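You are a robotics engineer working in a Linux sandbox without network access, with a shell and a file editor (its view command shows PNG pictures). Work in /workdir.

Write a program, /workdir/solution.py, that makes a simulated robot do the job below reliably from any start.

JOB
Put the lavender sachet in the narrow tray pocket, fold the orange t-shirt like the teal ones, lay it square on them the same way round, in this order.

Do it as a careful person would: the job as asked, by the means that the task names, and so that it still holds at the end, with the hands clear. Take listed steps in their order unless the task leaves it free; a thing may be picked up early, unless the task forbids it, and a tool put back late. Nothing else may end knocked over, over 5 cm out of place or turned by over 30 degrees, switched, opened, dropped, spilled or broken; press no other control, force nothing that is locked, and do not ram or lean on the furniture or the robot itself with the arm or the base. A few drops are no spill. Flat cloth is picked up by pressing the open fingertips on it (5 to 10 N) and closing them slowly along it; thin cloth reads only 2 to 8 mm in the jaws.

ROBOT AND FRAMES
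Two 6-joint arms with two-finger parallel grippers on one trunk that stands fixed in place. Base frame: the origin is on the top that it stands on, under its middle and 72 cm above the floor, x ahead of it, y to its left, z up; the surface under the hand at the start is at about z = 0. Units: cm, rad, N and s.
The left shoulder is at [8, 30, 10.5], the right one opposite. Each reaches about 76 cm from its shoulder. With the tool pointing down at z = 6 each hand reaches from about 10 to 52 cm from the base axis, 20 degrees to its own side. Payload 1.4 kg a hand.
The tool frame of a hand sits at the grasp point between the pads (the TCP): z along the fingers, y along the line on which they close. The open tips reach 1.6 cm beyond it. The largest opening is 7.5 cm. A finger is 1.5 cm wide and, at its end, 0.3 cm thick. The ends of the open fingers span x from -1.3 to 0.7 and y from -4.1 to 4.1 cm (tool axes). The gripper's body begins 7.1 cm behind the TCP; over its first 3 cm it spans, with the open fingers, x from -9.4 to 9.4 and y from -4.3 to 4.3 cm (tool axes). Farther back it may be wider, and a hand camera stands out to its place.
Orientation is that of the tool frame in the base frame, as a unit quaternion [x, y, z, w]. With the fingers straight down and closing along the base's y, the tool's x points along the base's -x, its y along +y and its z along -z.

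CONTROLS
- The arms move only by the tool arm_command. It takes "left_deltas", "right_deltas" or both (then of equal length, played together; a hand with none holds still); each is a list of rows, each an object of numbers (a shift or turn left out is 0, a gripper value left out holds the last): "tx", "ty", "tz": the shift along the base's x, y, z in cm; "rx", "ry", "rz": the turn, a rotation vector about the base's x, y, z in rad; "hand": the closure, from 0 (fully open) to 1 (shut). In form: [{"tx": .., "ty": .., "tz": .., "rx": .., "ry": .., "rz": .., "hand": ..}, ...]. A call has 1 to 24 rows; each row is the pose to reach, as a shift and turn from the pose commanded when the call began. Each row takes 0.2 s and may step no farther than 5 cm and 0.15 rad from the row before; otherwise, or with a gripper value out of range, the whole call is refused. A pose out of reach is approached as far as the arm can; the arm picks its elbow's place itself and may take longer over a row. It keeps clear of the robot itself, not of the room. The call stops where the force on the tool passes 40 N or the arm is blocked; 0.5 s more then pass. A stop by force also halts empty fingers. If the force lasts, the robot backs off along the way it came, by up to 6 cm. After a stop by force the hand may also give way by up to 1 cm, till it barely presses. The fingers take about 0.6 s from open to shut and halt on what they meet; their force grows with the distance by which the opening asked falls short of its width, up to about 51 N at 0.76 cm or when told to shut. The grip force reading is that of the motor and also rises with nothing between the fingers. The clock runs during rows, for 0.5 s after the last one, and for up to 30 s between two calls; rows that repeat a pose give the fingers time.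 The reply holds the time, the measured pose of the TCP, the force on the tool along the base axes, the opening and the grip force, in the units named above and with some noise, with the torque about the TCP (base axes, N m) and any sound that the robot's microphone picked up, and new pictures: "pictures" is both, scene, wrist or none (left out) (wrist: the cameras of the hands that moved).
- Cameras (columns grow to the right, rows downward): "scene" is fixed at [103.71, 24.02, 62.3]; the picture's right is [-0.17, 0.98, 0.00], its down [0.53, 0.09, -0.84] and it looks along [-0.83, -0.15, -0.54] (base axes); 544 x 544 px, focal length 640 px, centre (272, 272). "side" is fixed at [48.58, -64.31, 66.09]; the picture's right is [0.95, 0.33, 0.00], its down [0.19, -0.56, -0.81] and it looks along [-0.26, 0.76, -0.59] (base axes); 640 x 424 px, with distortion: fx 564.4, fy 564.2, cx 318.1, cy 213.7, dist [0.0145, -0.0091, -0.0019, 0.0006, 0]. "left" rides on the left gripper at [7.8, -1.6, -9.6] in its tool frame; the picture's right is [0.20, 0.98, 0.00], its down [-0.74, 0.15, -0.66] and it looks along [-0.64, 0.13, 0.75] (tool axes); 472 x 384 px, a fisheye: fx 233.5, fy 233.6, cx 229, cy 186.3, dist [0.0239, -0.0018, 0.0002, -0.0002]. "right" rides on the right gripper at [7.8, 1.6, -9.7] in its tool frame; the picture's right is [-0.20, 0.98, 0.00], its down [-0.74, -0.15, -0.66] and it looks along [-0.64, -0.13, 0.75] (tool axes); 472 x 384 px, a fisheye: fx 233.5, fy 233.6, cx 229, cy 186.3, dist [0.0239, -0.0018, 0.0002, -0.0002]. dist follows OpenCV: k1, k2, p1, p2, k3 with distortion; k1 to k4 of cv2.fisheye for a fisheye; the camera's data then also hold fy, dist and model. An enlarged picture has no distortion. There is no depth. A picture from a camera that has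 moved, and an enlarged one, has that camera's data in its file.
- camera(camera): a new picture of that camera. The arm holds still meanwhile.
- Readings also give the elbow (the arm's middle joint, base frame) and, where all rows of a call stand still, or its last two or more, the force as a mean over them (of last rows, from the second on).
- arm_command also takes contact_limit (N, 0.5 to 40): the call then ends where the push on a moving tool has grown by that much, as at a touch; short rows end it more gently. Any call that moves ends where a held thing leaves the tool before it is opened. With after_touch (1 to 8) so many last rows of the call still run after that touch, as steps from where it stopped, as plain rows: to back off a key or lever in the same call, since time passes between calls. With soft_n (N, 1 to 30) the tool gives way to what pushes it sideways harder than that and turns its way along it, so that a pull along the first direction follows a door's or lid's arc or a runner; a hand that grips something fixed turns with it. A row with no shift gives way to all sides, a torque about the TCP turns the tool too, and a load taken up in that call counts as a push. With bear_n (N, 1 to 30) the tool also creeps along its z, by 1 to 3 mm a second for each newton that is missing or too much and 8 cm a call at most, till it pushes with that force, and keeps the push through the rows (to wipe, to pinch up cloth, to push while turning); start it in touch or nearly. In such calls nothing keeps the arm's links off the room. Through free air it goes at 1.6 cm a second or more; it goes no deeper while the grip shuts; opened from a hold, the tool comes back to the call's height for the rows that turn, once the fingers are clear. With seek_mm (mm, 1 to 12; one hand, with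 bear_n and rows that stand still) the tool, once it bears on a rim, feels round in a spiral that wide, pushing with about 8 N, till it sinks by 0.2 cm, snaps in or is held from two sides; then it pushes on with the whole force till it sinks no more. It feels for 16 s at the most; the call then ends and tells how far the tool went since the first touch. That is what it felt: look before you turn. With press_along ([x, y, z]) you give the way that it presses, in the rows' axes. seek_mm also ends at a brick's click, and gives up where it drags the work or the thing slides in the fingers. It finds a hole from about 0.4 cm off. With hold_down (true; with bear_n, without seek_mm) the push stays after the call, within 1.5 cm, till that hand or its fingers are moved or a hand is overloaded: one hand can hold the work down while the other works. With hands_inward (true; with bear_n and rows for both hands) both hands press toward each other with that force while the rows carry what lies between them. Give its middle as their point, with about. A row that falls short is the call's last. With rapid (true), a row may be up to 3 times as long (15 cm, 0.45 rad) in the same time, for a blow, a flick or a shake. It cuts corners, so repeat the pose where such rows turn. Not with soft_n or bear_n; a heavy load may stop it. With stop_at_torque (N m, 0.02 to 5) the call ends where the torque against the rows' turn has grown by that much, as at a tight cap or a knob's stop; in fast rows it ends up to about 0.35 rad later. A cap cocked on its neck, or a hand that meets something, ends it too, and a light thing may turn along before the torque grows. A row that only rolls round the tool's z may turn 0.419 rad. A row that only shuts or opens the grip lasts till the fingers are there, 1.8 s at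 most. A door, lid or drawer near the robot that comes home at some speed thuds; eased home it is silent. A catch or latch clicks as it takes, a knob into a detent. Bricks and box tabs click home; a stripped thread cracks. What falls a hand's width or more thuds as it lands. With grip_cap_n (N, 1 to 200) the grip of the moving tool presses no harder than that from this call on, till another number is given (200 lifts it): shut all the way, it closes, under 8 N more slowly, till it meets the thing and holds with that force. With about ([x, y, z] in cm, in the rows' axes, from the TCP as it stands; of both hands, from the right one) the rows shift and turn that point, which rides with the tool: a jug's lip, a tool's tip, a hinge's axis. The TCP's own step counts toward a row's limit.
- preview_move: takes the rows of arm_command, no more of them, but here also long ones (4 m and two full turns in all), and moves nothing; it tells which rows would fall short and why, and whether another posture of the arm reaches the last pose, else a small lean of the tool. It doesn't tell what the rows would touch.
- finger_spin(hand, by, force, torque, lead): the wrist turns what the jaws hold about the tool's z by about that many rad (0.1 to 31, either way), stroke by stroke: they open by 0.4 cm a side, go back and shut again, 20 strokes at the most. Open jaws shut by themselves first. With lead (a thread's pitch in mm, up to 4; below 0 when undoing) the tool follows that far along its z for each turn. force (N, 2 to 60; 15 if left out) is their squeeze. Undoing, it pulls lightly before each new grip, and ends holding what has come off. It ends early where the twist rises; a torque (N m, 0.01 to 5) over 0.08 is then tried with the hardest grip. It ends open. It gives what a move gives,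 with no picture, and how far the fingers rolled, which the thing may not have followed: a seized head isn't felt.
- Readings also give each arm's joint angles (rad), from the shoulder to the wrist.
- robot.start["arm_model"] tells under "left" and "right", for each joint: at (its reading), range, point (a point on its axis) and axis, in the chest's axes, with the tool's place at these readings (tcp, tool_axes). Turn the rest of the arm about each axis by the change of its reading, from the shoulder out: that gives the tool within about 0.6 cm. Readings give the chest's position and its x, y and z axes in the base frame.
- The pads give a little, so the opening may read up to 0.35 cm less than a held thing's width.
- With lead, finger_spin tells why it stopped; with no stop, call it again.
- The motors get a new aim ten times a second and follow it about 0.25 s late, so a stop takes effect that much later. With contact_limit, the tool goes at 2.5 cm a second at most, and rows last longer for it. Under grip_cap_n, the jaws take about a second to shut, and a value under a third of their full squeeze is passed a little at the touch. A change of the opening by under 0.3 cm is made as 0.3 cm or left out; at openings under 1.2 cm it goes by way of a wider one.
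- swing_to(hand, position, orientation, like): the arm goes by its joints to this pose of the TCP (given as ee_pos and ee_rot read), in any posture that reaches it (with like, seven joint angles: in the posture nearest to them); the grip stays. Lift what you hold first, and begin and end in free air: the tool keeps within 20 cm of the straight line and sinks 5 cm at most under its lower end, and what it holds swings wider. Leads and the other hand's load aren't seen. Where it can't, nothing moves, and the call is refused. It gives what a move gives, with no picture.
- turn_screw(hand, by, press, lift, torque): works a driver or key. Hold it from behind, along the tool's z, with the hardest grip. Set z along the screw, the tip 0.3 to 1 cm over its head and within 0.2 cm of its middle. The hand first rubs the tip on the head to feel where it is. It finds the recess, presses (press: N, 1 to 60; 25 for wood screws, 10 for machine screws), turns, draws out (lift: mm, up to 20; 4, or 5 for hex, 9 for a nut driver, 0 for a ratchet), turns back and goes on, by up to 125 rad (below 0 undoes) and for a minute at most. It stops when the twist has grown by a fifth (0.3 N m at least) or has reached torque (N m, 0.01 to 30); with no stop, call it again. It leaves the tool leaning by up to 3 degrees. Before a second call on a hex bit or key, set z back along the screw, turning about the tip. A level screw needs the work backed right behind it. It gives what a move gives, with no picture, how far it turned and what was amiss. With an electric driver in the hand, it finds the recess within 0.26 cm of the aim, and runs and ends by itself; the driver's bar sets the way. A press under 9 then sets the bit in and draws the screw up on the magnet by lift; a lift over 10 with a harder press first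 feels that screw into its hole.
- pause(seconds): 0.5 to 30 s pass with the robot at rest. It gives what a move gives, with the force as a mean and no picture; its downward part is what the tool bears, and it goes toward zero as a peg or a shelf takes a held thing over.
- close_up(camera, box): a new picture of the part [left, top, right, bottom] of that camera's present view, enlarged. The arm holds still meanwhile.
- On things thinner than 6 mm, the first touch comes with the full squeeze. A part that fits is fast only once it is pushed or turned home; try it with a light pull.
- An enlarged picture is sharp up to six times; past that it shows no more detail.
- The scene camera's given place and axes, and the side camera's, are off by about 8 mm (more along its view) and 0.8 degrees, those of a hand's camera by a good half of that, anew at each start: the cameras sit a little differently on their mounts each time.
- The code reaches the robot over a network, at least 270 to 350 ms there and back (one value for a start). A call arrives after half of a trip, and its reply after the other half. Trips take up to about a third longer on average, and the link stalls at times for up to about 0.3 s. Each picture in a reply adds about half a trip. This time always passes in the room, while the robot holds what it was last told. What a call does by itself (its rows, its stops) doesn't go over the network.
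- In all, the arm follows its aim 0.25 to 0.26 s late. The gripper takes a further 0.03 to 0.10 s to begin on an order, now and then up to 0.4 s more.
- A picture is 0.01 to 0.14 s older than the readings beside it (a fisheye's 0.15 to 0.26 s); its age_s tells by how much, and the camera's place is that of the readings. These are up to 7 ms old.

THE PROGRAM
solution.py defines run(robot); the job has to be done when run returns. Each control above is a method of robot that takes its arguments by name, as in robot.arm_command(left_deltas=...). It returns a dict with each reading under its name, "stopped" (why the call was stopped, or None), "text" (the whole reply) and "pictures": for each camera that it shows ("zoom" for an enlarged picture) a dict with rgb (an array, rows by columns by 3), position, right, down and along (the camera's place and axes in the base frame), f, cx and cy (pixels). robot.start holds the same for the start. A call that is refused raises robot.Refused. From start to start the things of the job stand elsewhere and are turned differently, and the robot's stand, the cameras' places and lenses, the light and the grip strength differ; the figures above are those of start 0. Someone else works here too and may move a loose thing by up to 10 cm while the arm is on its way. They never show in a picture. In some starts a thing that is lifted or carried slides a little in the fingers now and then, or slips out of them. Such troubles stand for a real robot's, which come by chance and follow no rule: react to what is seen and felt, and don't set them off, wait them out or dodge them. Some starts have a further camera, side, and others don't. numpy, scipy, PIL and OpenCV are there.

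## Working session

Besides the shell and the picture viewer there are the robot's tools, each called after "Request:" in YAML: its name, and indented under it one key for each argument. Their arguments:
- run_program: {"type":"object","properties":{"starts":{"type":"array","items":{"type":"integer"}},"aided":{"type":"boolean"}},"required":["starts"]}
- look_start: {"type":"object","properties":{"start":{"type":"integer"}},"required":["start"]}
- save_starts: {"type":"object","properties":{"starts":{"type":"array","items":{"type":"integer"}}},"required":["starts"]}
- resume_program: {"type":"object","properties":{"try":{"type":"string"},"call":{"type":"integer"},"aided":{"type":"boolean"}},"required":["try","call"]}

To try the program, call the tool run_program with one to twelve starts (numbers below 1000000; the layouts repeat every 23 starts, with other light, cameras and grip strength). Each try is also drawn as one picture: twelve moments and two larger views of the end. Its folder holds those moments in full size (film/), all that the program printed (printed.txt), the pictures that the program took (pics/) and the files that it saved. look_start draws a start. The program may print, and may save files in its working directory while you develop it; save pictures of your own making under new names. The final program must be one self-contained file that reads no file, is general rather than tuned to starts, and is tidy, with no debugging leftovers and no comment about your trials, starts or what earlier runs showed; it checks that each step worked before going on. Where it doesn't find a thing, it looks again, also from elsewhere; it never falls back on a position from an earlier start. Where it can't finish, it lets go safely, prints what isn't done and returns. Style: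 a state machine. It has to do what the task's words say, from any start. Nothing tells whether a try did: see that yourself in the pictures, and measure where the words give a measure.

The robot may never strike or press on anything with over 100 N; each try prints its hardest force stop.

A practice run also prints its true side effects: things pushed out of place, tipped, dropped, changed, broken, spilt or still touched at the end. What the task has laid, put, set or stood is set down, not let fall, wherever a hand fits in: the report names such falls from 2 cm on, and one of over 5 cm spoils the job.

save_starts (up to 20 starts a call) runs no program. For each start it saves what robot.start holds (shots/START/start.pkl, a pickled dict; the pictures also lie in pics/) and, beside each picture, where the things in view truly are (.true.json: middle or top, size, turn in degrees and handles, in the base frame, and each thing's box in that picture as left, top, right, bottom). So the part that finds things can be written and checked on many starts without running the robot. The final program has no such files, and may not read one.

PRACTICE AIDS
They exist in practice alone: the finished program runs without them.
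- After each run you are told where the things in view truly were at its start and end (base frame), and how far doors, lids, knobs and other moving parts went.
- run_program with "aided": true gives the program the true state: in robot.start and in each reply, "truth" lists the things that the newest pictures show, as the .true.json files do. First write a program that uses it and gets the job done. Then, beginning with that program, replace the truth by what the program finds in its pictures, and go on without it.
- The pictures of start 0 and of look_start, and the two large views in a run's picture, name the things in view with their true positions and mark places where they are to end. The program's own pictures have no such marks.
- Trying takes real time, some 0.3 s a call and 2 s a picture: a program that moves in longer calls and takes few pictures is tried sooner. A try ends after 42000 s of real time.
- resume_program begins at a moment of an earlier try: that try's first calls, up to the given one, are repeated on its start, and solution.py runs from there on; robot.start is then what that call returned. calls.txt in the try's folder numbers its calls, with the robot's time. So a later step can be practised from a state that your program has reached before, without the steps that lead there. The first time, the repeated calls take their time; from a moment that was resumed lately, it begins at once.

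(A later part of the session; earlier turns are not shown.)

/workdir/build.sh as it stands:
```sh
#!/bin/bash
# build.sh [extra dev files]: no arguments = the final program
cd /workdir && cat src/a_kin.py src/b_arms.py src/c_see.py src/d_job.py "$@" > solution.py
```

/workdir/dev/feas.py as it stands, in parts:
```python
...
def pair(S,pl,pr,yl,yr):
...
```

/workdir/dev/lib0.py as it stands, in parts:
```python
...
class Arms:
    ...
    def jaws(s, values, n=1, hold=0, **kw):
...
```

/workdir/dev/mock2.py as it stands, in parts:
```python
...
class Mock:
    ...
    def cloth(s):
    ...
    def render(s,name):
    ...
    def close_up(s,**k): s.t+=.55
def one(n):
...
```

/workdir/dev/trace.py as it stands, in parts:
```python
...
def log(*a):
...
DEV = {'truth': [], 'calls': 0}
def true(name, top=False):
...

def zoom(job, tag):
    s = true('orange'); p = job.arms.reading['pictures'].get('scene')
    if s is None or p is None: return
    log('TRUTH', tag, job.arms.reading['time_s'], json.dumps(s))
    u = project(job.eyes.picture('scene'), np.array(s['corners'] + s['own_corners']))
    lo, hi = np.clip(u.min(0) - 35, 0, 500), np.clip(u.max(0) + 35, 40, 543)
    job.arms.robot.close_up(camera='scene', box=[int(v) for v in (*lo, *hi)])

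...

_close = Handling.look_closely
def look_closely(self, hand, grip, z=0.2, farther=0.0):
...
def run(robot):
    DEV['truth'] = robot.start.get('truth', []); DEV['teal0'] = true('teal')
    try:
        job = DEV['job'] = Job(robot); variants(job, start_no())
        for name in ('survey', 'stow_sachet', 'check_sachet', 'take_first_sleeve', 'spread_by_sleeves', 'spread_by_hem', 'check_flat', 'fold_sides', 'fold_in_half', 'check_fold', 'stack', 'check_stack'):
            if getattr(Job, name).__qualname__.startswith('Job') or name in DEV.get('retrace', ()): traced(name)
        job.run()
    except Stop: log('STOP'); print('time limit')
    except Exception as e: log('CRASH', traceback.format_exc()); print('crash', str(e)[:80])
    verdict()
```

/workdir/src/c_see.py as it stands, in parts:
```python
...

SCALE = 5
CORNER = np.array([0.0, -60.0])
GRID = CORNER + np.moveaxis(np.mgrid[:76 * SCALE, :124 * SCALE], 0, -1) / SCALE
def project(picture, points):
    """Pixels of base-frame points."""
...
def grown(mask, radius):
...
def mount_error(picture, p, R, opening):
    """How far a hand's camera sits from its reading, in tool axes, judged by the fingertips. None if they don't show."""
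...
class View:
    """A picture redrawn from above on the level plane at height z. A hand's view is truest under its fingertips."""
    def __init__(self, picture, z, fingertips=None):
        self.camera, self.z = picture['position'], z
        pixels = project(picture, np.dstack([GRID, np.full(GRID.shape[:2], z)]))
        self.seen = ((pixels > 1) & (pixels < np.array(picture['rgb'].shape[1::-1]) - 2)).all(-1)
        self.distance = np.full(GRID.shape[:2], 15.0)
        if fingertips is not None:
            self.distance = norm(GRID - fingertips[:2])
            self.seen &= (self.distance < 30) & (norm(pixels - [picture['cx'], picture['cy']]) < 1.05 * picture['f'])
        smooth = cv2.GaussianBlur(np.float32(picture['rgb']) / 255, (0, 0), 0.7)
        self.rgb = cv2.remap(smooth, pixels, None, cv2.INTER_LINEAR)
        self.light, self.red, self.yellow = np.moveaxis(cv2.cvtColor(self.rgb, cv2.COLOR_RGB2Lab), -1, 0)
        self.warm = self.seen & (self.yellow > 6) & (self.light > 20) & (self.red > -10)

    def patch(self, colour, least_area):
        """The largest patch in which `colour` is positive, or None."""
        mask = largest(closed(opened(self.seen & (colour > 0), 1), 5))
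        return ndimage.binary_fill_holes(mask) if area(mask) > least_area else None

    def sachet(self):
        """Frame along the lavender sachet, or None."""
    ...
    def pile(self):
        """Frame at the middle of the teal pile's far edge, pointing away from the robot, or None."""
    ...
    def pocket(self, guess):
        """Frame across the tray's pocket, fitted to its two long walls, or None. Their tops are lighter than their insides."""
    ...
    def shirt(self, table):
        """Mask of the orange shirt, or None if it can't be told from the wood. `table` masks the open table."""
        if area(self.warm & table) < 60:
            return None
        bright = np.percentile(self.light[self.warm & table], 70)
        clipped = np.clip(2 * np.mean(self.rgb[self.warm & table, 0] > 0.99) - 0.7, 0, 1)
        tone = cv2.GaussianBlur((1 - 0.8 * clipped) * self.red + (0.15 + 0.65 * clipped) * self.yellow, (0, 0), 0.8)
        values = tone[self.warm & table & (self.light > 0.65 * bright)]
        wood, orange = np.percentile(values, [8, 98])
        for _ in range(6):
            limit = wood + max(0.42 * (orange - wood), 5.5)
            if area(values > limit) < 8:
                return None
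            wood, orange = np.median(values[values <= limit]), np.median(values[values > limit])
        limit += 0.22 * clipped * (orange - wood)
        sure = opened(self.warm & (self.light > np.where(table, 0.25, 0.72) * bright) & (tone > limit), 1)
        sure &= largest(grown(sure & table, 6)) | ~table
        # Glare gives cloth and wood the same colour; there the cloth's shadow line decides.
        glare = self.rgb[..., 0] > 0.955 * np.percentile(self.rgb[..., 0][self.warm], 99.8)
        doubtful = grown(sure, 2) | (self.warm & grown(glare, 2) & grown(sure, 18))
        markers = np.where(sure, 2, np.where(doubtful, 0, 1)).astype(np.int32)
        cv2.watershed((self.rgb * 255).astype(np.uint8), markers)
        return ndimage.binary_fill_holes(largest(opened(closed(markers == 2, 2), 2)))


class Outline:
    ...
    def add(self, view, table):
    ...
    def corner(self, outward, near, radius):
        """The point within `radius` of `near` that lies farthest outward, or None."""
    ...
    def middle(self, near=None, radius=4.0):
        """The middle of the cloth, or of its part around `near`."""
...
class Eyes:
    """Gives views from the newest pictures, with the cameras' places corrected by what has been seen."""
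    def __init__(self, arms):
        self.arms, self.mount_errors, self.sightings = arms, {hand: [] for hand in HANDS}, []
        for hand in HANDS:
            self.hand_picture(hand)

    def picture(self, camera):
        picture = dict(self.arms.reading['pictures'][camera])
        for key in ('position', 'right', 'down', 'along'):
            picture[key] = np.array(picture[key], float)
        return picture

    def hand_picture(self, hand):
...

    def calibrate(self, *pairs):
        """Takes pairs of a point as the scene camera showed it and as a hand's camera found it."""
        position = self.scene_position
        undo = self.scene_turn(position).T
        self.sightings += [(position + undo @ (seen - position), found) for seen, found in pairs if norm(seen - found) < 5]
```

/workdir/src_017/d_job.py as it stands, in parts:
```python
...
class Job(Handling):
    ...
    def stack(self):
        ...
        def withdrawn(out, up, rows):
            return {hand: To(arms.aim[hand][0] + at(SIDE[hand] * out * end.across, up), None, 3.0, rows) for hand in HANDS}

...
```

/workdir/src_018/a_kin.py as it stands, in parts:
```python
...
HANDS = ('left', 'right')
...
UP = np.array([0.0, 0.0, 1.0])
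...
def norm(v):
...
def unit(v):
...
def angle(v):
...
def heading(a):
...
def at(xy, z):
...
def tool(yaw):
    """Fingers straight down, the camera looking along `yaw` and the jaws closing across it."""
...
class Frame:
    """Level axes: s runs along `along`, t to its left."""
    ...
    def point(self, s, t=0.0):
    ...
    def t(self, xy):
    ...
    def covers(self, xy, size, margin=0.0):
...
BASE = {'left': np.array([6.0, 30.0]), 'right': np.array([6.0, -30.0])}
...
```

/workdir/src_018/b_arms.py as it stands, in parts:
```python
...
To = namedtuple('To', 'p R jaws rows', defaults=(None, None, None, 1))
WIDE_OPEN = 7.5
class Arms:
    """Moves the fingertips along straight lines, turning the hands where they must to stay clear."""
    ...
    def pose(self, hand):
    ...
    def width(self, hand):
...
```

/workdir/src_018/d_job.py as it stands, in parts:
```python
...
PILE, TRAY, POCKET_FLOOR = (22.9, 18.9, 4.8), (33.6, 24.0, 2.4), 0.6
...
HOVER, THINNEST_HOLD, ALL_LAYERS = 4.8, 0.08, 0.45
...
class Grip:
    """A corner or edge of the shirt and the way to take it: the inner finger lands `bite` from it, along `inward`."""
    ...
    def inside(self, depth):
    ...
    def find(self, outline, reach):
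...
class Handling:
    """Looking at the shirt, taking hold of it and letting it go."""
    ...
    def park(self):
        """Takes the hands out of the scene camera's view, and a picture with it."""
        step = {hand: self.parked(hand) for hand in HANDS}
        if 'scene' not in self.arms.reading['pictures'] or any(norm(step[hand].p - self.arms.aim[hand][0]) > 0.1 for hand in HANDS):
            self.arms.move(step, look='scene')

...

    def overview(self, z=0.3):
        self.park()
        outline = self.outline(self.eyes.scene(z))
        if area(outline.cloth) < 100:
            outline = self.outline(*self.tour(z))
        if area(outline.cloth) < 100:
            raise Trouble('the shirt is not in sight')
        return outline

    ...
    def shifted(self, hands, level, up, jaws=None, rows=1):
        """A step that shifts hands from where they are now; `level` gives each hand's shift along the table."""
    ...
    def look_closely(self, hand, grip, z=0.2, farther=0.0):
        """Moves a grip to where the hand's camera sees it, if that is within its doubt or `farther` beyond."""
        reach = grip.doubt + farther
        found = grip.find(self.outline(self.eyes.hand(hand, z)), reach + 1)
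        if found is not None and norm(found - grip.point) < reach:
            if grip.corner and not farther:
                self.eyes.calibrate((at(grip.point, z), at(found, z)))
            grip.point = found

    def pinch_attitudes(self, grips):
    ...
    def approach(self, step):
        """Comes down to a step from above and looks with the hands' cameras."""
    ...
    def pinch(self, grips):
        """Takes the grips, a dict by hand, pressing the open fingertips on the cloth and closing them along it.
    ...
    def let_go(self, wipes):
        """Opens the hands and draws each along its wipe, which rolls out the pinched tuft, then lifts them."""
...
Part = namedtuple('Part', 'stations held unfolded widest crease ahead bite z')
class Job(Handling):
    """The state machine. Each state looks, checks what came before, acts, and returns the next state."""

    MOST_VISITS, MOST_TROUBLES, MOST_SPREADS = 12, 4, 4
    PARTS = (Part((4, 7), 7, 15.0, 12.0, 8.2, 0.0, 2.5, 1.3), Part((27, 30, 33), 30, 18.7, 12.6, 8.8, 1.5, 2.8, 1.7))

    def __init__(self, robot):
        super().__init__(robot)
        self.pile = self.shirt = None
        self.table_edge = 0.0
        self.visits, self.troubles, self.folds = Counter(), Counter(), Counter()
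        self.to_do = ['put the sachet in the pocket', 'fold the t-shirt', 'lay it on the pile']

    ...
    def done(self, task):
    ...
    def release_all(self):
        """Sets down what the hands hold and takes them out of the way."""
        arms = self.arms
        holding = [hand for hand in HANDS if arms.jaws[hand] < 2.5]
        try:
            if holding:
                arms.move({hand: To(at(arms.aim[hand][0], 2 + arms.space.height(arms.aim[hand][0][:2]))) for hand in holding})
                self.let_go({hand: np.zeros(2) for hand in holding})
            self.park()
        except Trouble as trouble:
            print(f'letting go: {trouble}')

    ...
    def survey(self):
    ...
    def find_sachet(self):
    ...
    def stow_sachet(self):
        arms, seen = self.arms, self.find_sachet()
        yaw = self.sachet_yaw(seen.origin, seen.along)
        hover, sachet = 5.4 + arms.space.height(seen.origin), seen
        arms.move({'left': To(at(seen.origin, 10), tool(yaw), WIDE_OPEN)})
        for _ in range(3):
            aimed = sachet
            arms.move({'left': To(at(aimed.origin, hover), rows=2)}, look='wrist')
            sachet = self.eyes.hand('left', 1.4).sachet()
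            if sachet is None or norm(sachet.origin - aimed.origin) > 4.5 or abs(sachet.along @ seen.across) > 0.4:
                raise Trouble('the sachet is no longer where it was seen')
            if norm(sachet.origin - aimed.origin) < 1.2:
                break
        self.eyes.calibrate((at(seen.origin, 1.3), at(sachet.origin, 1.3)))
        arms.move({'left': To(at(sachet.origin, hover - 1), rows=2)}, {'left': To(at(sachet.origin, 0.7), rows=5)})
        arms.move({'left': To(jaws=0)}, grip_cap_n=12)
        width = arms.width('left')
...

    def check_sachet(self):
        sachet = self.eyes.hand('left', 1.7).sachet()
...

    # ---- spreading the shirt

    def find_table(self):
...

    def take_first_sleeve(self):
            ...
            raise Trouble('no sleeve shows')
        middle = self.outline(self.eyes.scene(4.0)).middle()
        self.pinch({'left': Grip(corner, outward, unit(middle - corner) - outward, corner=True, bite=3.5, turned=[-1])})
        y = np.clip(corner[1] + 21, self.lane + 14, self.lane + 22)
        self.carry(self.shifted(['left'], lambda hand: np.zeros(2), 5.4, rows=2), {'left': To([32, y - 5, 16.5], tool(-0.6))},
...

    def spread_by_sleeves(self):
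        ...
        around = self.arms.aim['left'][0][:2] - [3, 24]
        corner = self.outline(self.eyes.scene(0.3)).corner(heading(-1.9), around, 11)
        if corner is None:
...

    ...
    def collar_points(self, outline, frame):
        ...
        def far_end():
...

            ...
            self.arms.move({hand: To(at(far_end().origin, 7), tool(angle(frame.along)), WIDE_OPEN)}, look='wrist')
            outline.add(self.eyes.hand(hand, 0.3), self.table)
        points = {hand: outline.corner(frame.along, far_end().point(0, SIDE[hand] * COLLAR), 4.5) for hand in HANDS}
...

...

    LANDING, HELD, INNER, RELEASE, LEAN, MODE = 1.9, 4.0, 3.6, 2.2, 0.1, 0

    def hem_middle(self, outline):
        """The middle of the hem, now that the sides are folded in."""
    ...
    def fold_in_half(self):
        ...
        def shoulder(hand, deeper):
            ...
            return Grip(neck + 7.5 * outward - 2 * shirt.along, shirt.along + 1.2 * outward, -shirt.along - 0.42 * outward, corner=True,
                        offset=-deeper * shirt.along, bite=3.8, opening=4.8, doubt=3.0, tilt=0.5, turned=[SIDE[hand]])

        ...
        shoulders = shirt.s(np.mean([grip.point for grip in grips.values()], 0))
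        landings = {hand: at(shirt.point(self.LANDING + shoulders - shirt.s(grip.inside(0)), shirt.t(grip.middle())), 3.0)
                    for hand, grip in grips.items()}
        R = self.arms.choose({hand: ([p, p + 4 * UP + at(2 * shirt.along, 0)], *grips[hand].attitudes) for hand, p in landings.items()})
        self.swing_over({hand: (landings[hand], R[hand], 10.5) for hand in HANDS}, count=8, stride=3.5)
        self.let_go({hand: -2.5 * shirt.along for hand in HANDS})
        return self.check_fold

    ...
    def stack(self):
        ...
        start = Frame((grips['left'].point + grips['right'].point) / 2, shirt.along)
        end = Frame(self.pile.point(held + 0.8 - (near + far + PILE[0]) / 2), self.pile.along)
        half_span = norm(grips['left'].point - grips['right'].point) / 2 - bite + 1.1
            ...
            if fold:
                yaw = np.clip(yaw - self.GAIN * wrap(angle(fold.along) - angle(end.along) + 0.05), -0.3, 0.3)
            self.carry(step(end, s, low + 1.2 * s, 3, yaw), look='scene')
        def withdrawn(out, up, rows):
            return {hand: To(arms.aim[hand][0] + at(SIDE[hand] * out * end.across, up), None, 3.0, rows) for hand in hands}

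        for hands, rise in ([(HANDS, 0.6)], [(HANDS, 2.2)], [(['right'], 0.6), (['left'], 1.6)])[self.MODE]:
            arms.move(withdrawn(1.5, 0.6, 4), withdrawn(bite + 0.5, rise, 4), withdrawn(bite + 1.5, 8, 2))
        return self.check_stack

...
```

View /tmp/a.png

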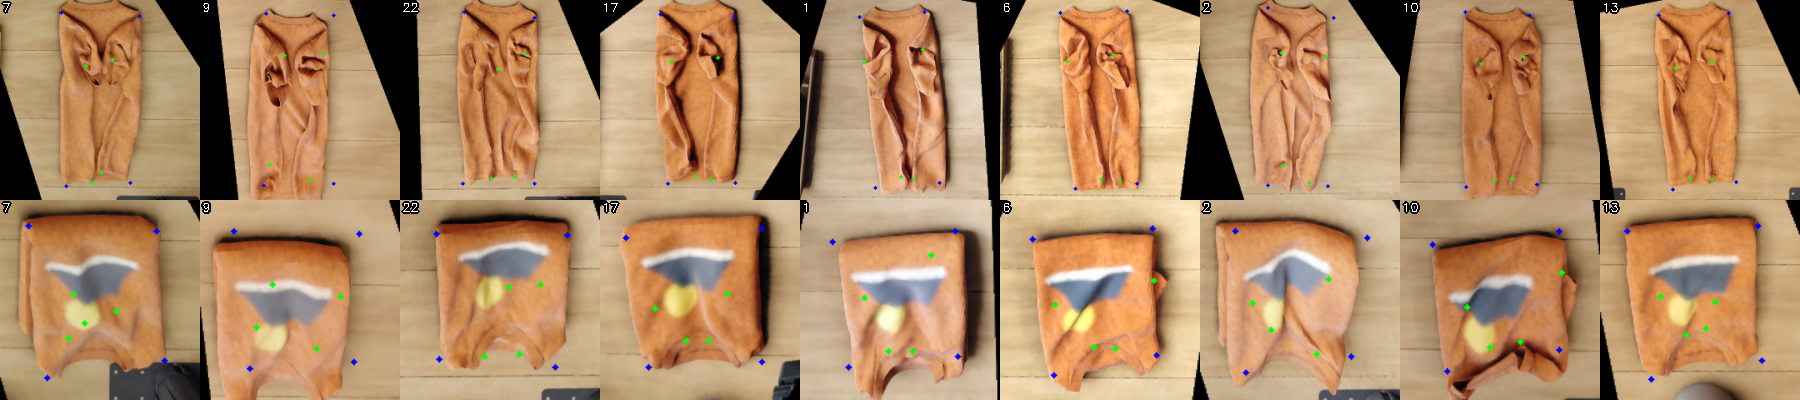

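```bash
cd /workdir && python - <<'E'
p='src/c_see.py'; s=open(p).read()
def rep(old,new):
    global s
    assert s.count(old)==1,old; s=s.replace(old,new)
rep("""            self.seen &= (self.distance < 30) & (norm(pixels - [picture['cx'], picture['cy']]) < 1.05 * picture['f'])
""","""            self.seen &= self.distance < 30
        if picture.get('model') == 'fisheye':
            self.seen &= norm(pixels - [picture['cx'], picture['cy']]) < 1.05 * picture['f']
""")
i=s.index("    def picture(self, camera):"); j=s.index("    def calibrate(self")
s=s[:i]+'''    def picture(self, name):
        picture = dict(self.arms.reading['pictures'][name])
        for key in ('position', 'right', 'down', 'along'):
            picture[key] = np.array(picture[key], float)
        return picture

    def enlarge(self, camera, points):
        """Takes an enlarged picture of what a camera shows of these points. It is exposed for that part alone."""
        picture = self.picture(camera)
        pixels, size = project(picture, points), np.array(picture['rgb'].shape[1::-1])
        box = *np.clip(pixels.min(0), 0, size - 61), *np.clip(pixels.max(0), 60, size - 1)
        reply = self.arms.robot.close_up(camera=camera, box=[int(v) for v in box])
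        self.arms.reading['pictures'] = self.arms.reading['pictures'] | {'enlarged ' + camera: reply['pictures']['zoom']}

    def has(self, name):
        return name in self.arms.reading['pictures']

    def note_mount(self, hand):
        error = mount_error(self.picture(hand), *self.arms.pose(hand), self.arms.width(hand)) if self.arms.jaws[hand] > 2 else None
        if error is not None:
            self.mount_errors[hand].append(error)

    def hand(self, hand, z, enlarged=False):
        if not enlarged:
            self.note_mount(hand)
        picture, (p, R) = self.picture('enlarged ' * enlarged + hand), self.arms.pose(hand)
        picture['position'] += R @ np.median(self.mount_errors[hand] or [np.zeros(3)], 0) - DROOP * norm(p[:2] - BASE[hand]) ** 2 * UP
        return View(picture, z, p)

    def scene_turn(self):
        """The small turn of the scene camera that best explains where the hands found what it showed."""
        seen, found = ([unit(pair[k] - self.scene_position) for pair in self.sightings] + list(0.15 * np.eye(3)) for k in (0, 1))
        return Rotation.align_vectors(found, seen)[0].as_matrix()

    def scene(self, z, enlarged=False):
        picture, correction = self.picture('enlarged ' * enlarged + 'scene'), self.scene_turn()
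        for axis in ('right', 'down', 'along'):
            picture[axis] = correction @ picture[axis]
        return View(picture, z)

    def calibrate(self, seen, found):
        """Takes a point as the scene camera showed it and as a hand's camera found it."""
        self.sightings.append((self.scene_position + self.scene_turn().T @ (seen - self.scene_position), found))
'''
rep("""        for hand in HANDS:
            self.hand_picture(hand)
""","""        self.scene_position = self.picture('scene')['position']
        for hand in HANDS:
            self.note_mount(hand)
""")
rep("""SCALE = 5
""","""DROOP = 3.3e-4  # an arm bends down under its weight by this times the square of its reach, which its readings don't show
SCALE = 5
""")
rep("""    def patch(self, colour, least_area):""","""    def glare(self, where):
        \"\"\"The share of a part of the view that is too bright for the camera.\"\"\"
        part = self.warm & where
        return np.mean(self.rgb[part, 0] > 0.99) if part.any() else 0.0

    def patch(self, colour, least_area):""")
rep("np.clip(2 * np.mean(self.rgb[self.warm & table, 0] > 0.99) - 0.7, 0, 1)","np.clip(2 * self.glare(table) - 0.7, 0, 1)")
open(p,'w').write(s)

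p='src/d_job.py'; s=open(p).read()
rep("""        if 'scene' not in self.arms.reading['pictures'] or any(""","""        if not self.eyes.has('scene') or any(""")
rep("""    def overview(self, z=0.3):
        self.park()
        outline = self.outline(self.eyes.scene(z))
        if area""","""    def scene_outline(self, z):
        \"\"\"The outline in the newest scene picture, sharpened by an enlarged one.\"\"\"
        outline = self.outline(self.eyes.scene(z))
        if outline.cloth.any():
            if not self.eyes.has('enlarged scene'):
                self.eyes.enlarge('scene', np.insert(GRID[grown(outline.cloth, 6 * SCALE)], 2, z, 1))
            outline.add(self.eyes.scene(z, enlarged=True), self.table)
        return outline

    def hand_view(self, hand, near, z):
        \"\"\"The newest view from a hand; where glare hides the colours around `near`, an enlarged one of that part.\"\"\"
        view, around = self.eyes.hand(hand, z), norm(GRID - near) < 9
        if view.glare(around) < 0.25:
            return view
        self.eyes.enlarge(hand, np.insert(GRID[around & view.seen], 2, z, 1))
        return self.eyes.hand(hand, z, enlarged=True)

    def overview(self, z=0.3):
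        self.park()
        outline = self.scene_outline(z)
        if area""")
rep("""        found = grip.find(self.outline(self.eyes.hand(hand, z)), reach + 1)
        if found is not None and norm(found - grip.point) < reach:
            if grip.corner and not farther:
                self.eyes.calibrate((at(grip.point, z), at(found, z)))
""","""        found = grip.find(self.outline(self.hand_view(hand, grip.point, z)), reach + 1)
        if found is not None and norm(found - grip.point) < reach:
            if grip.corner and not farther and norm(found - grip.point) < 3.5:
                self.eyes.calibrate(at(grip.point, z), at(found, z))
""")
rep("self.eyes.calibrate((at(seen.origin, 1.3), at(sachet.origin, 1.3)))","self.eyes.calibrate(at(seen.origin, 1.3), at(sachet.origin, 1.3))")
rep("outline.add(self.eyes.hand(hand, 0.3), self.table)","outline.add(self.hand_view(hand, far_end().origin, 0.3), self.table)")
rep("corner = self.outline(self.eyes.scene(0.3)).corner(heading(-1.9), around, 11)","corner = self.scene_outline(0.3).corner(heading(-1.9), around, 11)")
rep("""        middle = self.outline(self.eyes.scene(4.0)).middle()
        self.pinch({'left': Grip(corner, outward, unit(middle - corner) - outward, corner=True, bite=3.5, turned=[-1])})
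""","""        inward = unit(self.overview(4.0).middle() - corner) - outward
        self.pinch({'left': Grip(corner, heading(2.05), inward, corner=True, bite=3.5, doubt=6.0, turned=[-1])})
""")
open(p,'w').write(s)
E
grep -n "calibrate\|scene_picture\|hand_picture" src/*.py dev/trace.py dev/mock2.py; sed -n 1,200p dev/mock2.py
```

```text
src/c_see.py:308:    def calibrate(self, seen, found):
src/d_job.py:111:                self.eyes.calibrate(at(grip.point, z), at(found, z))
src/d_job.py:323:        self.eyes.calibrate(at(seen.origin, 1.3), at(sachet.origin, 1.3))
"""Kinematic stand-in with synthetic pictures; the shirt's shape is scripted from the job's state."""
import sys,pickle,json,os,time,io,contextlib,numpy as np,cv2
from scipy.spatial.transform import Rotation as Rot
sys.path[:0]=['/workdir']
import solution as S
EDGE={0:62,1:62,2:62,3:62,4:62,5:67,6:62,7:62,8:62,9:60,10:67,11:62,12:62,13:59,14:62,15:54.5,16:67,17:62,18:59,19:62,20:62,21:62,22:62}
def rect(c,yaw,l,w): f=S.Frame(c[:2],S.heading(yaw)); return np.array([f.point(a*l/2,b*w/2) for a,b in((1,1),(1,-1),(-1,-1),(-1,1))])
class Mock:
    class Refused(Exception): pass
    def __init__(s,n):
        s.n=n; s.start=pickle.load(open(f'/workdir/shots/{n}/start.pkl','rb')); s.T=json.load(open(f'/workdir/shots/{n}/pics/000_scene.true.json'))['things']; s.start['truth']=s.T
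        s.t=0; s.cmd={h:(np.array(s.start[h+'_ee_pos']),Rot.from_quat(s.start[h+'_ee_rot'])) for h in S.HANDS}; s.notes={}; s.q={}; s.w={h:7.5 for h in S.HANDS}
        s.mount={h:(s.cmd[h][1].inv().apply(np.array(s.start['pictures'][h]['position'])-s.cmd[h][0]),{k:s.cmd[h][1].inv().apply(s.start['pictures'][h][k]) for k in('right','down','along')}) for h in S.HANDS}
        get=lambda k:max((t for t in s.T if k in t['name']),key=lambda t:t.get('centre',[0,0,0])[2]); s.pile=get('teal'); s.sachet=dict(get('sachet')); s.heap=get('orange'); s.stage='heap'; s.folded=set(); s.rays={}
    def cloth(s):
        job=S.DEV['job']; y=job.lane
        if s.stage=='heap':
            c=np.array(s.heap['centre'][:2]); k=np.array(s.heap['own_corners'][2][:2]); d=S.unit(k-c); e=S.left_of(d)
            return np.array([k,c+4*d+7*e,c-9*d+6*e,c-9*d-6*e,c+4*d-7*e]),0
        if s.stage=='one': y=s.cmd['left'][0][1]-17; return np.array([[25,y-6.5],[34,y-6.5],[38,y+10],[25,y+10]]),0
        far=min(55,job.table_edge-3.5)
        if s.stage=='spread': return np.array([[far-26,y-15],[far-5,y-15],[far,y-23],[far,y+22],[far-5,y+15],[far-26,y+15]]),0
        if s.stage=='piled': return rect(s.pile['centre'],np.radians(s.pile['yaw']-90),22,18.5),6.5
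        if s.stage=='half': return rect([s.hem+8.5,y],0,23,19.4),1
        side=lambda h:np.array(([[0,9.2],[38.7,9.2],[40.7,7.5],[42.5,5.3],[41.5,1]] if (h,1) in s.folded else ([[0,9.2],[10,9.5]] if (h,0) in s.folded else [[0,15]])+[[24,15],[24,19],[35,19],[40.7,7.5],[42.5,5.3],[41.5,1]]))*[1,S.SIDE[h]]
        return np.vstack([side('left'),side('right')[::-1]])+[s.hem,y],0
    def render(s,name):
        p=dict(s.start['pictures'][name])
        if name!='scene':
            c,R=s.cmd[name]; p['position']=c+R.apply(s.mount[name][0]); p.update({k:R.apply(v) for k,v in s.mount[name][1].items()})
        H,W=p['rgb'].shape[:2]; v,u=np.mgrid[:H,:W]; x,y=(u-p['cx'])/p['f'],(v-p['cy'])/p['f']; z=np.ones_like(x)
        if name!='scene':
            td=np.hypot(x,y)+1e-9; t=td
            for _ in range(3): t=td/(1+p['dist'][0]*t*t+p['dist'][1]*t**4)
            x,y,z=x/td*np.sin(t),y/td*np.sin(t),np.cos(t)
        d=x[...,None]*np.array(p['right'])+y[...,None]*np.array(p['down'])+z[...,None]*np.array(p['along']); im=np.full((H,W,3),40,np.uint8); o=np.array(p['position'])
        layers=[(np.array([[-10,-90],[EDGE[s.n%23],-90],[EDGE[s.n%23],90],[-10,90]]),0,(205,172,130)),(rect(s.pile['centre'],np.radians(s.pile['yaw']-90),22.1,17.5),3.8,(50,140,135)),
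                (rect(s.sachet['centre'],np.radians(s.sachet['yaw']),6.2,4),1.4,(150,125,190))]
        if 'job' in S.DEV: layers.append((*s.cloth(),(220,135,75)))
        for poly,h,col in layers:
            k=(h-o[2])/np.minimum(d[...,2],-1e-3); g=((o[:2]+k[...,None]*d[...,:2]+[20,100])*8).astype(np.float32)
            m=np.zeros((1600,900),np.uint8); cv2.fillPoly(m,[np.round((poly+[20,100])*8).astype(np.int32)],1)
            im[cv2.remap(m,np.clip(g,-5,3000),None,cv2.INTER_NEAREST)>0]=col
        p['rgb']=np.clip(im+np.random.normal(0,2,im.shape),0,255).astype(np.uint8); return p
    def arm_command(s,pictures=None,**k):
        r={'stopped':None,'text':'','truth':s.T}; old=dict(s.cmd); n=max(len(k.get(h+'_deltas',[])) for h in old); assert n<=24; st=S.DEV['state']
        for i in range(n):
            tips={}
            for h in old:
                if h+'_deltas' in k:
                    w=k[h+'_deltas'][i]; p=old[h][0]+[w['tx'],w['ty'],w['tz']]; R=Rot.from_rotvec([w['rx'],w['ry'],w['rz']])*old[h][1]
                    assert np.linalg.norm(p-s.cmd[h][0])<=5 and (R*s.cmd[h][1].inv()).magnitude()<=.15,(st,h,i); s.cmd[h]=(p,R)
                    was=s.w[h]; s.w[h]=max(7.5*(1-w['hand']),4.1 if st=='stow_sachet' else .3); tip=p+1.6*R.as_matrix()[:,2]
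                    if st=='stow_sachet' and was<4.2<s.w[h]: s.sachet.update(centre=tip,yaw=np.degrees(S.angle(R.as_matrix()[:,0])))
                    if st=='take_first_sleeve' and was<.31 and tip[2]>20: s.stage='one'
                    if was<.31<s.w[h]:
                        if st=='spread_by_sleeves': s.stage='spread'
                        if st=='spread_by_hem': s.stage='flat'; s.hem=tip[0]-2.2
                        if st=='fold_sides': s.folded.add((h,int(tip[0]-s.hem>22)))
                        if st=='fold_in_half': s.stage='half'
                        if st=='stack': s.stage='piled'
                    if s.w[h]<.31<was: s.grabbed=dict(getattr(s,'grabbed',{}),**{h:tip[1]})
                M=s.cmd[h][1].as_matrix(); tips[h]=(s.cmd[h][0]+1.6*M[:,2],M); q=S.joints(h,*tips[h])
                if not ((q>S.Q_LOW-.02)&(q<S.Q_HIGH+.02)).all() and s.t>1: s.notes[st+' reach '+h[0]]=tips[h][0].round(0).tolist()
                if h in s.q and abs(q-s.q[h]).max()>.5: s.notes[st+' jump '+h[0]]=round(float(abs(q-s.q[h]).max()),2)
                s.q[h]=q
            g=S.gap(*(S.spheres(h,*tips[h]) for h in S.HANDS))
            if g<1.0: s.notes[st+' gap']=min(round(float(g),1),s.notes.get(st+' gap',9))
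        for h in old: r.update({h+'_ee_pos':s.cmd[h][0].round(2).tolist(),h+'_ee_rot':s.cmd[h][1].as_quat(),h+'_force':[0,0,0],h+'_grip_width':round(max(s.w[h],.7*(st=='stack')),2)})
        r['pictures']={c:s.render(c) for c in (['scene'] if pictures in('scene','both') else [])+[h for h in old if pictures in('wrist','both') and h+'_deltas' in k]}
        s.t+=n*.2+.9; r['time_s']=s.t; return r
    def close_up(s,**k): s.t+=.55
def one(n):
    os.makedirs(f'/tmp/mock/start{n}',exist_ok=True); os.chdir(f'/tmp/mock/start{n}'); S._log=None; S.DEV.pop('job',0)
    m=Mock(n); t=time.time(); out=io.StringIO()
    with contextlib.redirect_stdout(out): S.run(m)
    return f"{n} sim {m.t:.0f} cpu {time.time()-t:.0f} {m.stage} {m.notes} {' | '.join(dict.fromkeys(out.getvalue().splitlines()))[:330]}"
if __name__=='__main__':
    import multiprocessing as mp
    with mp.Pool(2,maxtasksperchild=1) as P:
        for l in P.imap(one,[int(a) for a in sys.argv[1:]] or range(23)): print(l,flush=True)
```

```bash
cd /workdir && python - <<'E'
def rep(old,new):
    global s
    assert s.count(old)==1,old; s=s.replace(old,new)
p='src/c_see.py'; s=open(p).read()
rep("""        self.sightings.append((self.scene_position""","""        if norm(seen - found) < 3.5:
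            self.sightings.append((self.scene_position""")
open(p,'w').write(s)
p='src/d_job.py'; s=open(p).read()
rep(" and not farther and norm(found - grip.point) < 3.5:"," and not farther:")
# sachet
rep("""        arms, seen = self.arms, self.find_sachet()
        yaw =""","""        arms, seen = self.arms, self.find_sachet()
        if self.visits[self.check_sachet] and self.in_pocket(seen):
            return self.sachet_stowed()
        yaw =""")
i=s.index("    def check_sachet"); j=s.index("    # ---- spreading")
s=s[:i]+'''    def in_pocket(self, sachet):
        return sachet is not None and self.pocket.covers(sachet.origin, (4.0, 16)) and abs(sachet.along @ self.pocket.along) < 0.45

    def check_sachet(self):
        return self.sachet_stowed() if self.in_pocket(self.eyes.hand('left', 1.7).sachet()) else self.stow_sachet

    def sachet_stowed(self):
        self.done('sachet')
        self.park()
        self.find_table()
        return self.take_first_sleeve

'''+s[j:]
# recovery: cloth is set down on the open table
rep("""        holding = [hand for hand in HANDS if arms.jaws[hand] < 2.5]
        try:
            if holding:
""","""        holding = [hand for hand in HANDS if arms.jaws[hand] < 2.5]
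        try:
            if holding:
                too_near_tray = max(arms.aim[hand][0][1] for hand in holding) - self.lane - 12
                if too_near_tray > 0 and self.table is not None:
                    arms.move(self.shifted(holding, lambda hand: [0, -too_near_tray], 0))
""")
# half fold
i=s.index("    LANDING, HELD, INNER"); j=s.index("    def hem_middle")
s=s[:i]+"    LANDING, HELD, INNER, RELEASE, LEAN, MODE, ARC = 1.1, 4.5, 3.6, 2.2, 0.1, 0, 10.5\n\n"+s[j:]
rep("offset=-deeper * shirt.along, bite=3.8, opening=4.8,","offset=-deeper * shirt.along, bite=2.7, opening=3.8,")
rep("""        landings = {hand: at(shirt.point(self.LANDING + shoulders - shirt.s(grip.inside(0)), shirt.t(grip.middle())), 3.0)
""","""        landings = {hand: at(shirt.point(self.LANDING + norm(grip.offset) + 0.4 * (shoulders - shirt.s(grip.point)), shirt.t(grip.middle())), 3.0)
""")
rep("""R[hand], 10.5) for hand in HANDS}, count=8, stride=3.5)
        self.let_go({hand: -2.5 * shirt.along for hand in HANDS})
""","""R[hand], self.ARC) for hand in HANDS}, count=8, stride=3.5)

        def step(back, up, jaws, rows):
            return self.shifted(HANDS, lambda hand: -back * shirt.along, up, jaws, rows)

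        if self.MODE == 0:
            self.arms.move(step(0.8, 0.1, 3.4, 3))
            self.arms.move(step(1.8, 0.8, 3.4, 3), step(2.2, 7, 3.4, 3))
        elif self.MODE == 1:
            self.arms.move(step(0, 0, 1.2, 2), step(2.0, 0, 5.2, 4))
            self.arms.move(step(0, 7, 5.2, 3))
        else:
            self.arms.move(step(-0.3, 2.5, 0, 2), step(0.2, 2.5, 5.2, 3))
            self.arms.move(step(0, 5, 5.2, 2))
""")
rep("""        for hands, rise in ([(HANDS, 0.6)], [(HANDS, 2.2)], [(['right'], 0.6), (['left'], 1.6)])[self.MODE]:
            arms.move(withdrawn(1.5, 0.6, 4), withdrawn(bite + 0.5, rise, 4), withdrawn(bite + 1.5, 8, 2))
""","""        arms.move(withdrawn(1.5, 0.6, 4), withdrawn(bite + 0.5, 2.2, 4), withdrawn(bite + 1.5, 8, 2))
""")
rep("up), None, 3.0, rows) for hand in hands}","up), None, 3.0, rows) for hand in HANDS}")
rep("end = Frame(self.pile.point(held + 0.8 - (near + far + PILE[0]) / 2), self.pile.along)","end = Frame(self.pile.point(held + 0.8 - (near + far + PILE[0]) / 2, 0.4), self.pile.along)")
rep("angle(end.along) + 0.05)","angle(end.along) + 0.025)")
rep("Part((27, 30, 33), 30, 18.7, 12.6, 8.8, 1.5, 2.8, 1.7)","Part((27, 30, 33), 30, 18.7, 12.0, 8.4, 1.5, 2.8, 1.7)")
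open(p,'w').write(s)

p='dev/trace.py'; s=open(p).read()
i=s.index("def zoom(job, tag):"); j=s.index("_close = Handling.look_closely")
s=s[:i]+'''class Counted:
    def __init__(self, robot): self._r = robot; self.start = robot.start; self.Refused = robot.Refused
    def _call(self, name, k):
        DEV['calls'] += 1; r = getattr(self._r, name)(**k)
        if r.get('pictures'): log('  PIC', DEV['calls'], DEV.get('state'), k.get('camera', ''), *r['pictures'])
        return r
    def arm_command(self, **k): return self._call('arm_command', k)
    def close_up(self, **k): return self._call('close_up', k)
    def pause(self, **k): return self._call('pause', k)
    def camera(self, **k): return self._call('camera', k)

_enlarge = Eyes.enlarge
def enlarge(self, camera, points):
    _enlarge(self, camera, points); s = true('orange')
    if camera == 'scene' and s: log('TRUTH', DEV['state'], self.arms.reading['time_s'], DEV['calls'], json.dumps(s))
Eyes.enlarge = enlarge

def film(job, tag, points, camera='side'):
    pics = job.arms.robot.start['pictures']; camera = camera if camera in pics else 'scene'
    p = dict(pics[camera]); p['position'] = np.array(p['position']); u = project(p, np.array(points, float)); size = np.array(p['rgb'].shape[1::-1])
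    r = job.arms.robot.close_up(camera=camera, box=[int(v) for v in (*np.clip(u.min(0), 0, size - 61), *np.clip(u.max(0), 60, size - 1))])
    if r.get('truth'): DEV['truth'] = r['truth']
    log('TRUTH', tag, job.arms.reading['time_s'], DEV['calls'], json.dumps(true('orange')))

'''+s[j:]
rep("job = DEV['job'] = Job(robot)","job = DEV['job'] = Job(Counted(robot))")
open(p,'w').write(s)

p='dev/mock2.py'; s=open(p).read()
rep("    def render(s,name):\n        p=dict(s.start['pictures'][name])\n","    def render(s,name,box=None):\n        p=dict(s.start['pictures'][name])\n        if box:\n            k=544/max(box[2]-box[0],box[3]-box[1]); p.update(f=p['f']*k,cx=272+(p['cx']-(box[0]+box[2])/2)*k,cy=272+(p['cy']-(box[1]+box[3])/2)*k)\n")
rep("    def close_up(s,**k): s.t+=.55","    def close_up(s,camera,box): s.t+=.55; return {'pictures':{'zoom':s.render('scene',box)}}")
rep("{k:s.cmd[h][1].inv().apply(s.start['pictures'][h][k])","{k:s.cmd[h][1].inv().apply(s.start['pictures'][h][k])")
rep("p['position']=c+R.apply(s.mount[name][0]); p.update(","p['position']=c+R.apply(s.mount[name][0]); p.update(")
rep("o=np.array(p['position'])","o=np.array(p['position'])-([0,0,S.DROOP*S.norm(c[:2]-S.BASE[name])**2] if name!='scene' else 0)")
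open(p,'w').write(s)
E
cat > dev/v019.py <<'E'

ORDER = [7, 2, 10, 15, 19, 21, 6, 102, 111, 0, 3, 12]
def variants(job, n):
    v = ORDER.index(n) if n in ORDER else n
    job.MODE = v % 3
    job.ARC = (7.5, 10.5)[v // 3 % 2]
    if v % 2: job.PARTS = (Part((8, 11), 11, 15.0, 12.0, 8.4, 0.0, 2.5, 1.3), Job.PARTS[1])
    log('VARIANT mode', job.MODE, 'arc', job.ARC, 'hold', job.PARTS[0].held)

def around(job, far): return [at(job.shirt.point(s, t), z) for s in (-6, far) for t in (-11, 11) for z in (0, 12)]
_move = Arms.move
def move(self, *steps, **k):
    job = DEV.get('job')
    if DEV.get('state') == 'fold_in_half' and len(steps) == 8:
        for part in (steps[:4], steps[4:6], steps[6:]):
            _move(self, *part, **k); film(job, 'swing', around(job, 30 if part[0] is steps[0] else 22))
        DEV['release'] = 1
    else:
        _move(self, *steps, **k)
        if DEV.pop('release', 0): film(job, 'swing', around(job, 22))
Arms.move = move

_check_stack = Job.check_stack
def check_stack(self):
    _check_stack(self)
    film(self, 'end', [at(self.pile.point(s, t), z) for s in (-26, 5) for t in (-13, 13) for z in (0, 8)], 'scene')
    self.arms.move({'left': To(at(self.pile.point(-10), 15), tool(angle(self.pile.along) - 1.3), WIDE_OPEN)}, look='wrist')
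Job.check_stack = check_stack
DEV['retrace'] = ('check_stack',)
LIMIT = 320
E
cat > dev/p019.py <<'E'

def run(robot):
    DEV['truth'] = robot.start.get('truth', []); job = DEV['job'] = Job(Counted(robot)); DEV['state'] = 'probe'
    job.survey(); job.park(); job.find_table()
    outline, outward = job.overview(), heading(1.9)
    corner = outline.corner(outward, outline.middle(), 25)
    grip = Grip(corner, heading(2.05), unit(job.overview(4.0).middle() - corner) - outward, corner=True, bite=3.5, doubt=6.0, turned=[-1])
    R = job.pinch_attitudes({'left': grip})
    job.approach({'left': To(at(grip.middle(), HOVER), R['left'], 4.0)})
    log('glare', job.eyes.hand('left', .2).glare(norm(GRID - corner) < 9))
    job.look_closely('left', grip)
    for r in (9, 5):
        job.eyes.enlarge('left', np.insert(GRID[norm(GRID - corner) < r], 2, .2, 1))
        log({k: v for k, v in job.arms.reading['pictures']['enlarged left'].items() if k != 'rgb'})
        log(grip.find(job.outline(job.eyes.hand('left', .2, True)), 5))
E
./build.sh dev/trace.py dev/v019.py && OMP_NUM_THREADS=1 python dev/mock2.py 2>&1 | cut -c1-200; ./build.sh dev/trace.py dev/p019.py
```

```text
0 sim 206 cpu 11 piled {} Done.
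1 sim 208 cpu 11 piled {} Not done: lay it on the pile
2 sim 205 cpu 10 piled {} Not done: lay it on the pile
3 sim 209 cpu 12 piled {} Not done: lay it on the pile
4 sim 209 cpu 11 piled {} Done.
5 sim 207 cpu 11 piled {} Done.
6 sim 210 cpu 12 piled {} Done.
7 sim 207 cpu 11 piled {} Done.
8 sim 208 cpu 10 piled {} Done.
9 sim 210 cpu 12 piled {} Not done: lay it on the pile
10 sim 207 cpu 11 piled {} Done.
11 sim 207 cpu 11 piled {} Done.
12 sim 209 cpu 11 piled {} Done.
13 sim 207 cpu 10 piled {} Done.
14 sim 208 cpu 12 piled {} Not done: lay it on the pile
15 sim 213 cpu 9 piled {} Done.
16 sim 209 cpu 10 piled {} Done.
17 sim 209 cpu 10 piled {} Not done: lay it on the pile
18 sim 206 cpu 9 piled {} Done.
19 sim 208 cpu 10 piled {} Not done: lay it on the pile
20 sim 207 cpu 12 piled {} Done.
21 sim 211 cpu 11 piled {} Not done: lay it on the pile
22 sim 208 cpu 8 piled {} Not done: lay it on the pile
```

```bash
cd /workdir && ./build.sh dev/trace.py dev/p019.py && tail -16 solution.py | head -4 && ls runs | tail -3
```

```text
    verdict()

def run(robot):
    DEV['truth'] = robot.start.get('truth', []); job = DEV['job'] = Job(Counted(robot)); DEV['state'] = 'probe'
018_start6
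018_start7
018_start9
```

Request:
run_program:
  starts: [15,102,111]
  aided: true

```text
start 15: the program ran to its end; ended at 23 s after 10 calls; force stops 0; side effects: none; picture: runs/020_start15/film.png
truly, at the start (base frame, cm): lavender sachet middle [45.1, 24.4, 1.1], turned 85.0 degrees; narrow tray pocket top [42.0, 44.9, 0.6], turned 89.0 degrees; orange t-shirt middle [35.1, -3.1, 3.2], its own corners (two of the hem, then the upper outer ends) [[42.8, -1.0, 0.1], [35.8, -3.3, 0.1], [28.3, 5.6, 0.1], [42.0, -9.5, 0.1]], the middle of its top edge [26.4, -2.5, 0.5], 21% lying open; laundry tray middle [28.8, 45.1, 1.2], turned 89.0 degrees; folded teal t-shirt middle [25.6, 44.9, 3.7], turned 90.0 degrees; folded teal t-shirt middle [25.4, 45.4, 1.6], turned 89.0 degrees
truly, at the end (base frame, cm): lavender sachet middle [45.1, 24.4, 1.1], turned 85.0 degrees; narrow tray pocket top [42.0, 44.9, 0.6], turned 89.0 degrees; orange t-shirt middle [35.1, -3.1, 3.2], its own corners (two of the hem, then the upper outer ends) [[42.8, -1.0, 0.1], [35.8, -3.3, 0.1], [28.3, 5.6, 0.1], [42.0, -9.5, 0.1]], the middle of its top edge [26.4, -2.5, 0.5], 21% lying open; folded teal t-shirt middle [25.6, 44.9, 3.7], turned 90.0 degrees; laundry tray middle [28.8, 45.1, 1.2], turned 89.0 degrees; folded teal t-shirt middle [25.4, 45.4, 1.6], turned 89.0 degrees

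start 102: the program ran to its end; ended at 20 s after 8 calls; force stops 0; side effects: none; picture: runs/020_start102/film.png
truly, at the start (base frame, cm): lavender sachet middle [53.1, 7.5, 1.1], turned 98.0 degrees; narrow tray pocket top [49.9, 24.5, 0.6], turned 87.0 degrees; orange t-shirt middle [32.9, -22.5, 3.2], its own corners (two of the hem, then the upper outer ends) [[40.8, -21.9, 0.1], [33.6, -22.9, 0.1], [27.7, -12.8, 0.1], [38.6, -30.1, 0.1]], the middle of its top edge [24.5, -20.5, 0.5], 21% lying open; folded teal t-shirt middle [33.5, 25.1, 3.7], turned 88.0 degrees; laundry tray middle [36.6, 25.2, 1.2], turned 87.0 degrees; folded teal t-shirt middle [33.3, 25.7, 1.6], turned 87.0 degrees
truly, at the end (base frame, cm): lavender sachet middle [53.1, 7.5, 1.1], turned 98.0 degrees; narrow tray pocket top [49.9, 24.5, 0.6], turned 87.0 degrees; orange t-shirt middle [32.9, -22.5, 3.2], its own corners (two of the hem, then the upper outer ends) [[40.8, -21.9, 0.1], [33.6, -22.9, 0.1], [27.7, -12.8, 0.1], [38.6, -30.1, 0.1]], the middle of its top edge [24.5, -20.5, 0.5], 21% lying open; folded teal t-shirt middle [33.5, 25.1, 3.7], turned 88.0 degrees; folded teal t-shirt middle [33.3, 25.7, 1.6], turned 87.0 degrees; laundry tray middle [36.6, 25.2, 1.2], turned 87.0 degrees; rod stand middle [35.5, -20.0, -29.4], turned 90.0 degrees; tap pin middle [43.7, 0.0, -30.8], turned 90.0 degrees

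start 111: the program ran to its end; ended at 22 s after 9 calls; force stops 0; side effects: none; picture: runs/020_start111/film.png
truly, at the start (base frame, cm): lavender sachet middle [52.1, 20.6, 1.1], turned 96.0 degrees; narrow tray pocket top [47.1, 41.6, 0.6], turned 92.0 degrees; orange t-shirt middle [38.6, -5.7, 3.2], its own corners (two of the hem, then the upper outer ends) [[46.0, -2.8, 0.1], [39.4, -5.8, 0.1], [30.8, 2.1, 0.1], [46.2, -11.3, 0.1]], the middle of its top edge [29.9, -6.2, 0.5], 20% lying open; folded teal t-shirt middle [30.7, 40.7, 3.7], turned 93.0 degrees; laundry tray middle [33.8, 41.1, 1.2], turned 92.0 degrees; folded teal t-shirt middle [30.2, 40.9, 1.6], turned 92.0 degrees; tap pin middle [38.7, 15.0, -30.8], turned 90.0 degrees
truly, at the end (base frame, cm): lavender sachet middle [52.1, 20.6, 1.1], turned 96.0 degrees; narrow tray pocket top [47.1, 41.6, 0.6], turned 92.0 degrees; orange t-shirt middle [38.6, -5.7, 3.2], its own corners (two of the hem, then the upper outer ends) [[46.0, -2.8, 0.1], [39.4, -5.8, 0.1], [30.8, 2.1, 0.1], [46.2, -11.3, 0.1]], the middle of its top edge [29.9, -6.2, 0.5], 20% lying open; folded teal t-shirt middle [30.7, 40.7, 3.7], turned 93.0 degrees; rod stand middle [30.5, -5.0, -29.4], turned 90.0 degrees; folded teal t-shirt middle [30.2, 40.9, 1.6], turned 92.0 degrees; tap pin middle [38.7, 15.0, -30.8], turned 90.0 degrees; laundry tray middle [33.8, 41.1, 1.2], turned 92.0 degrees; dryer lid middle [38.7, -5.0, -34.2], turned 90.0 degrees
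```

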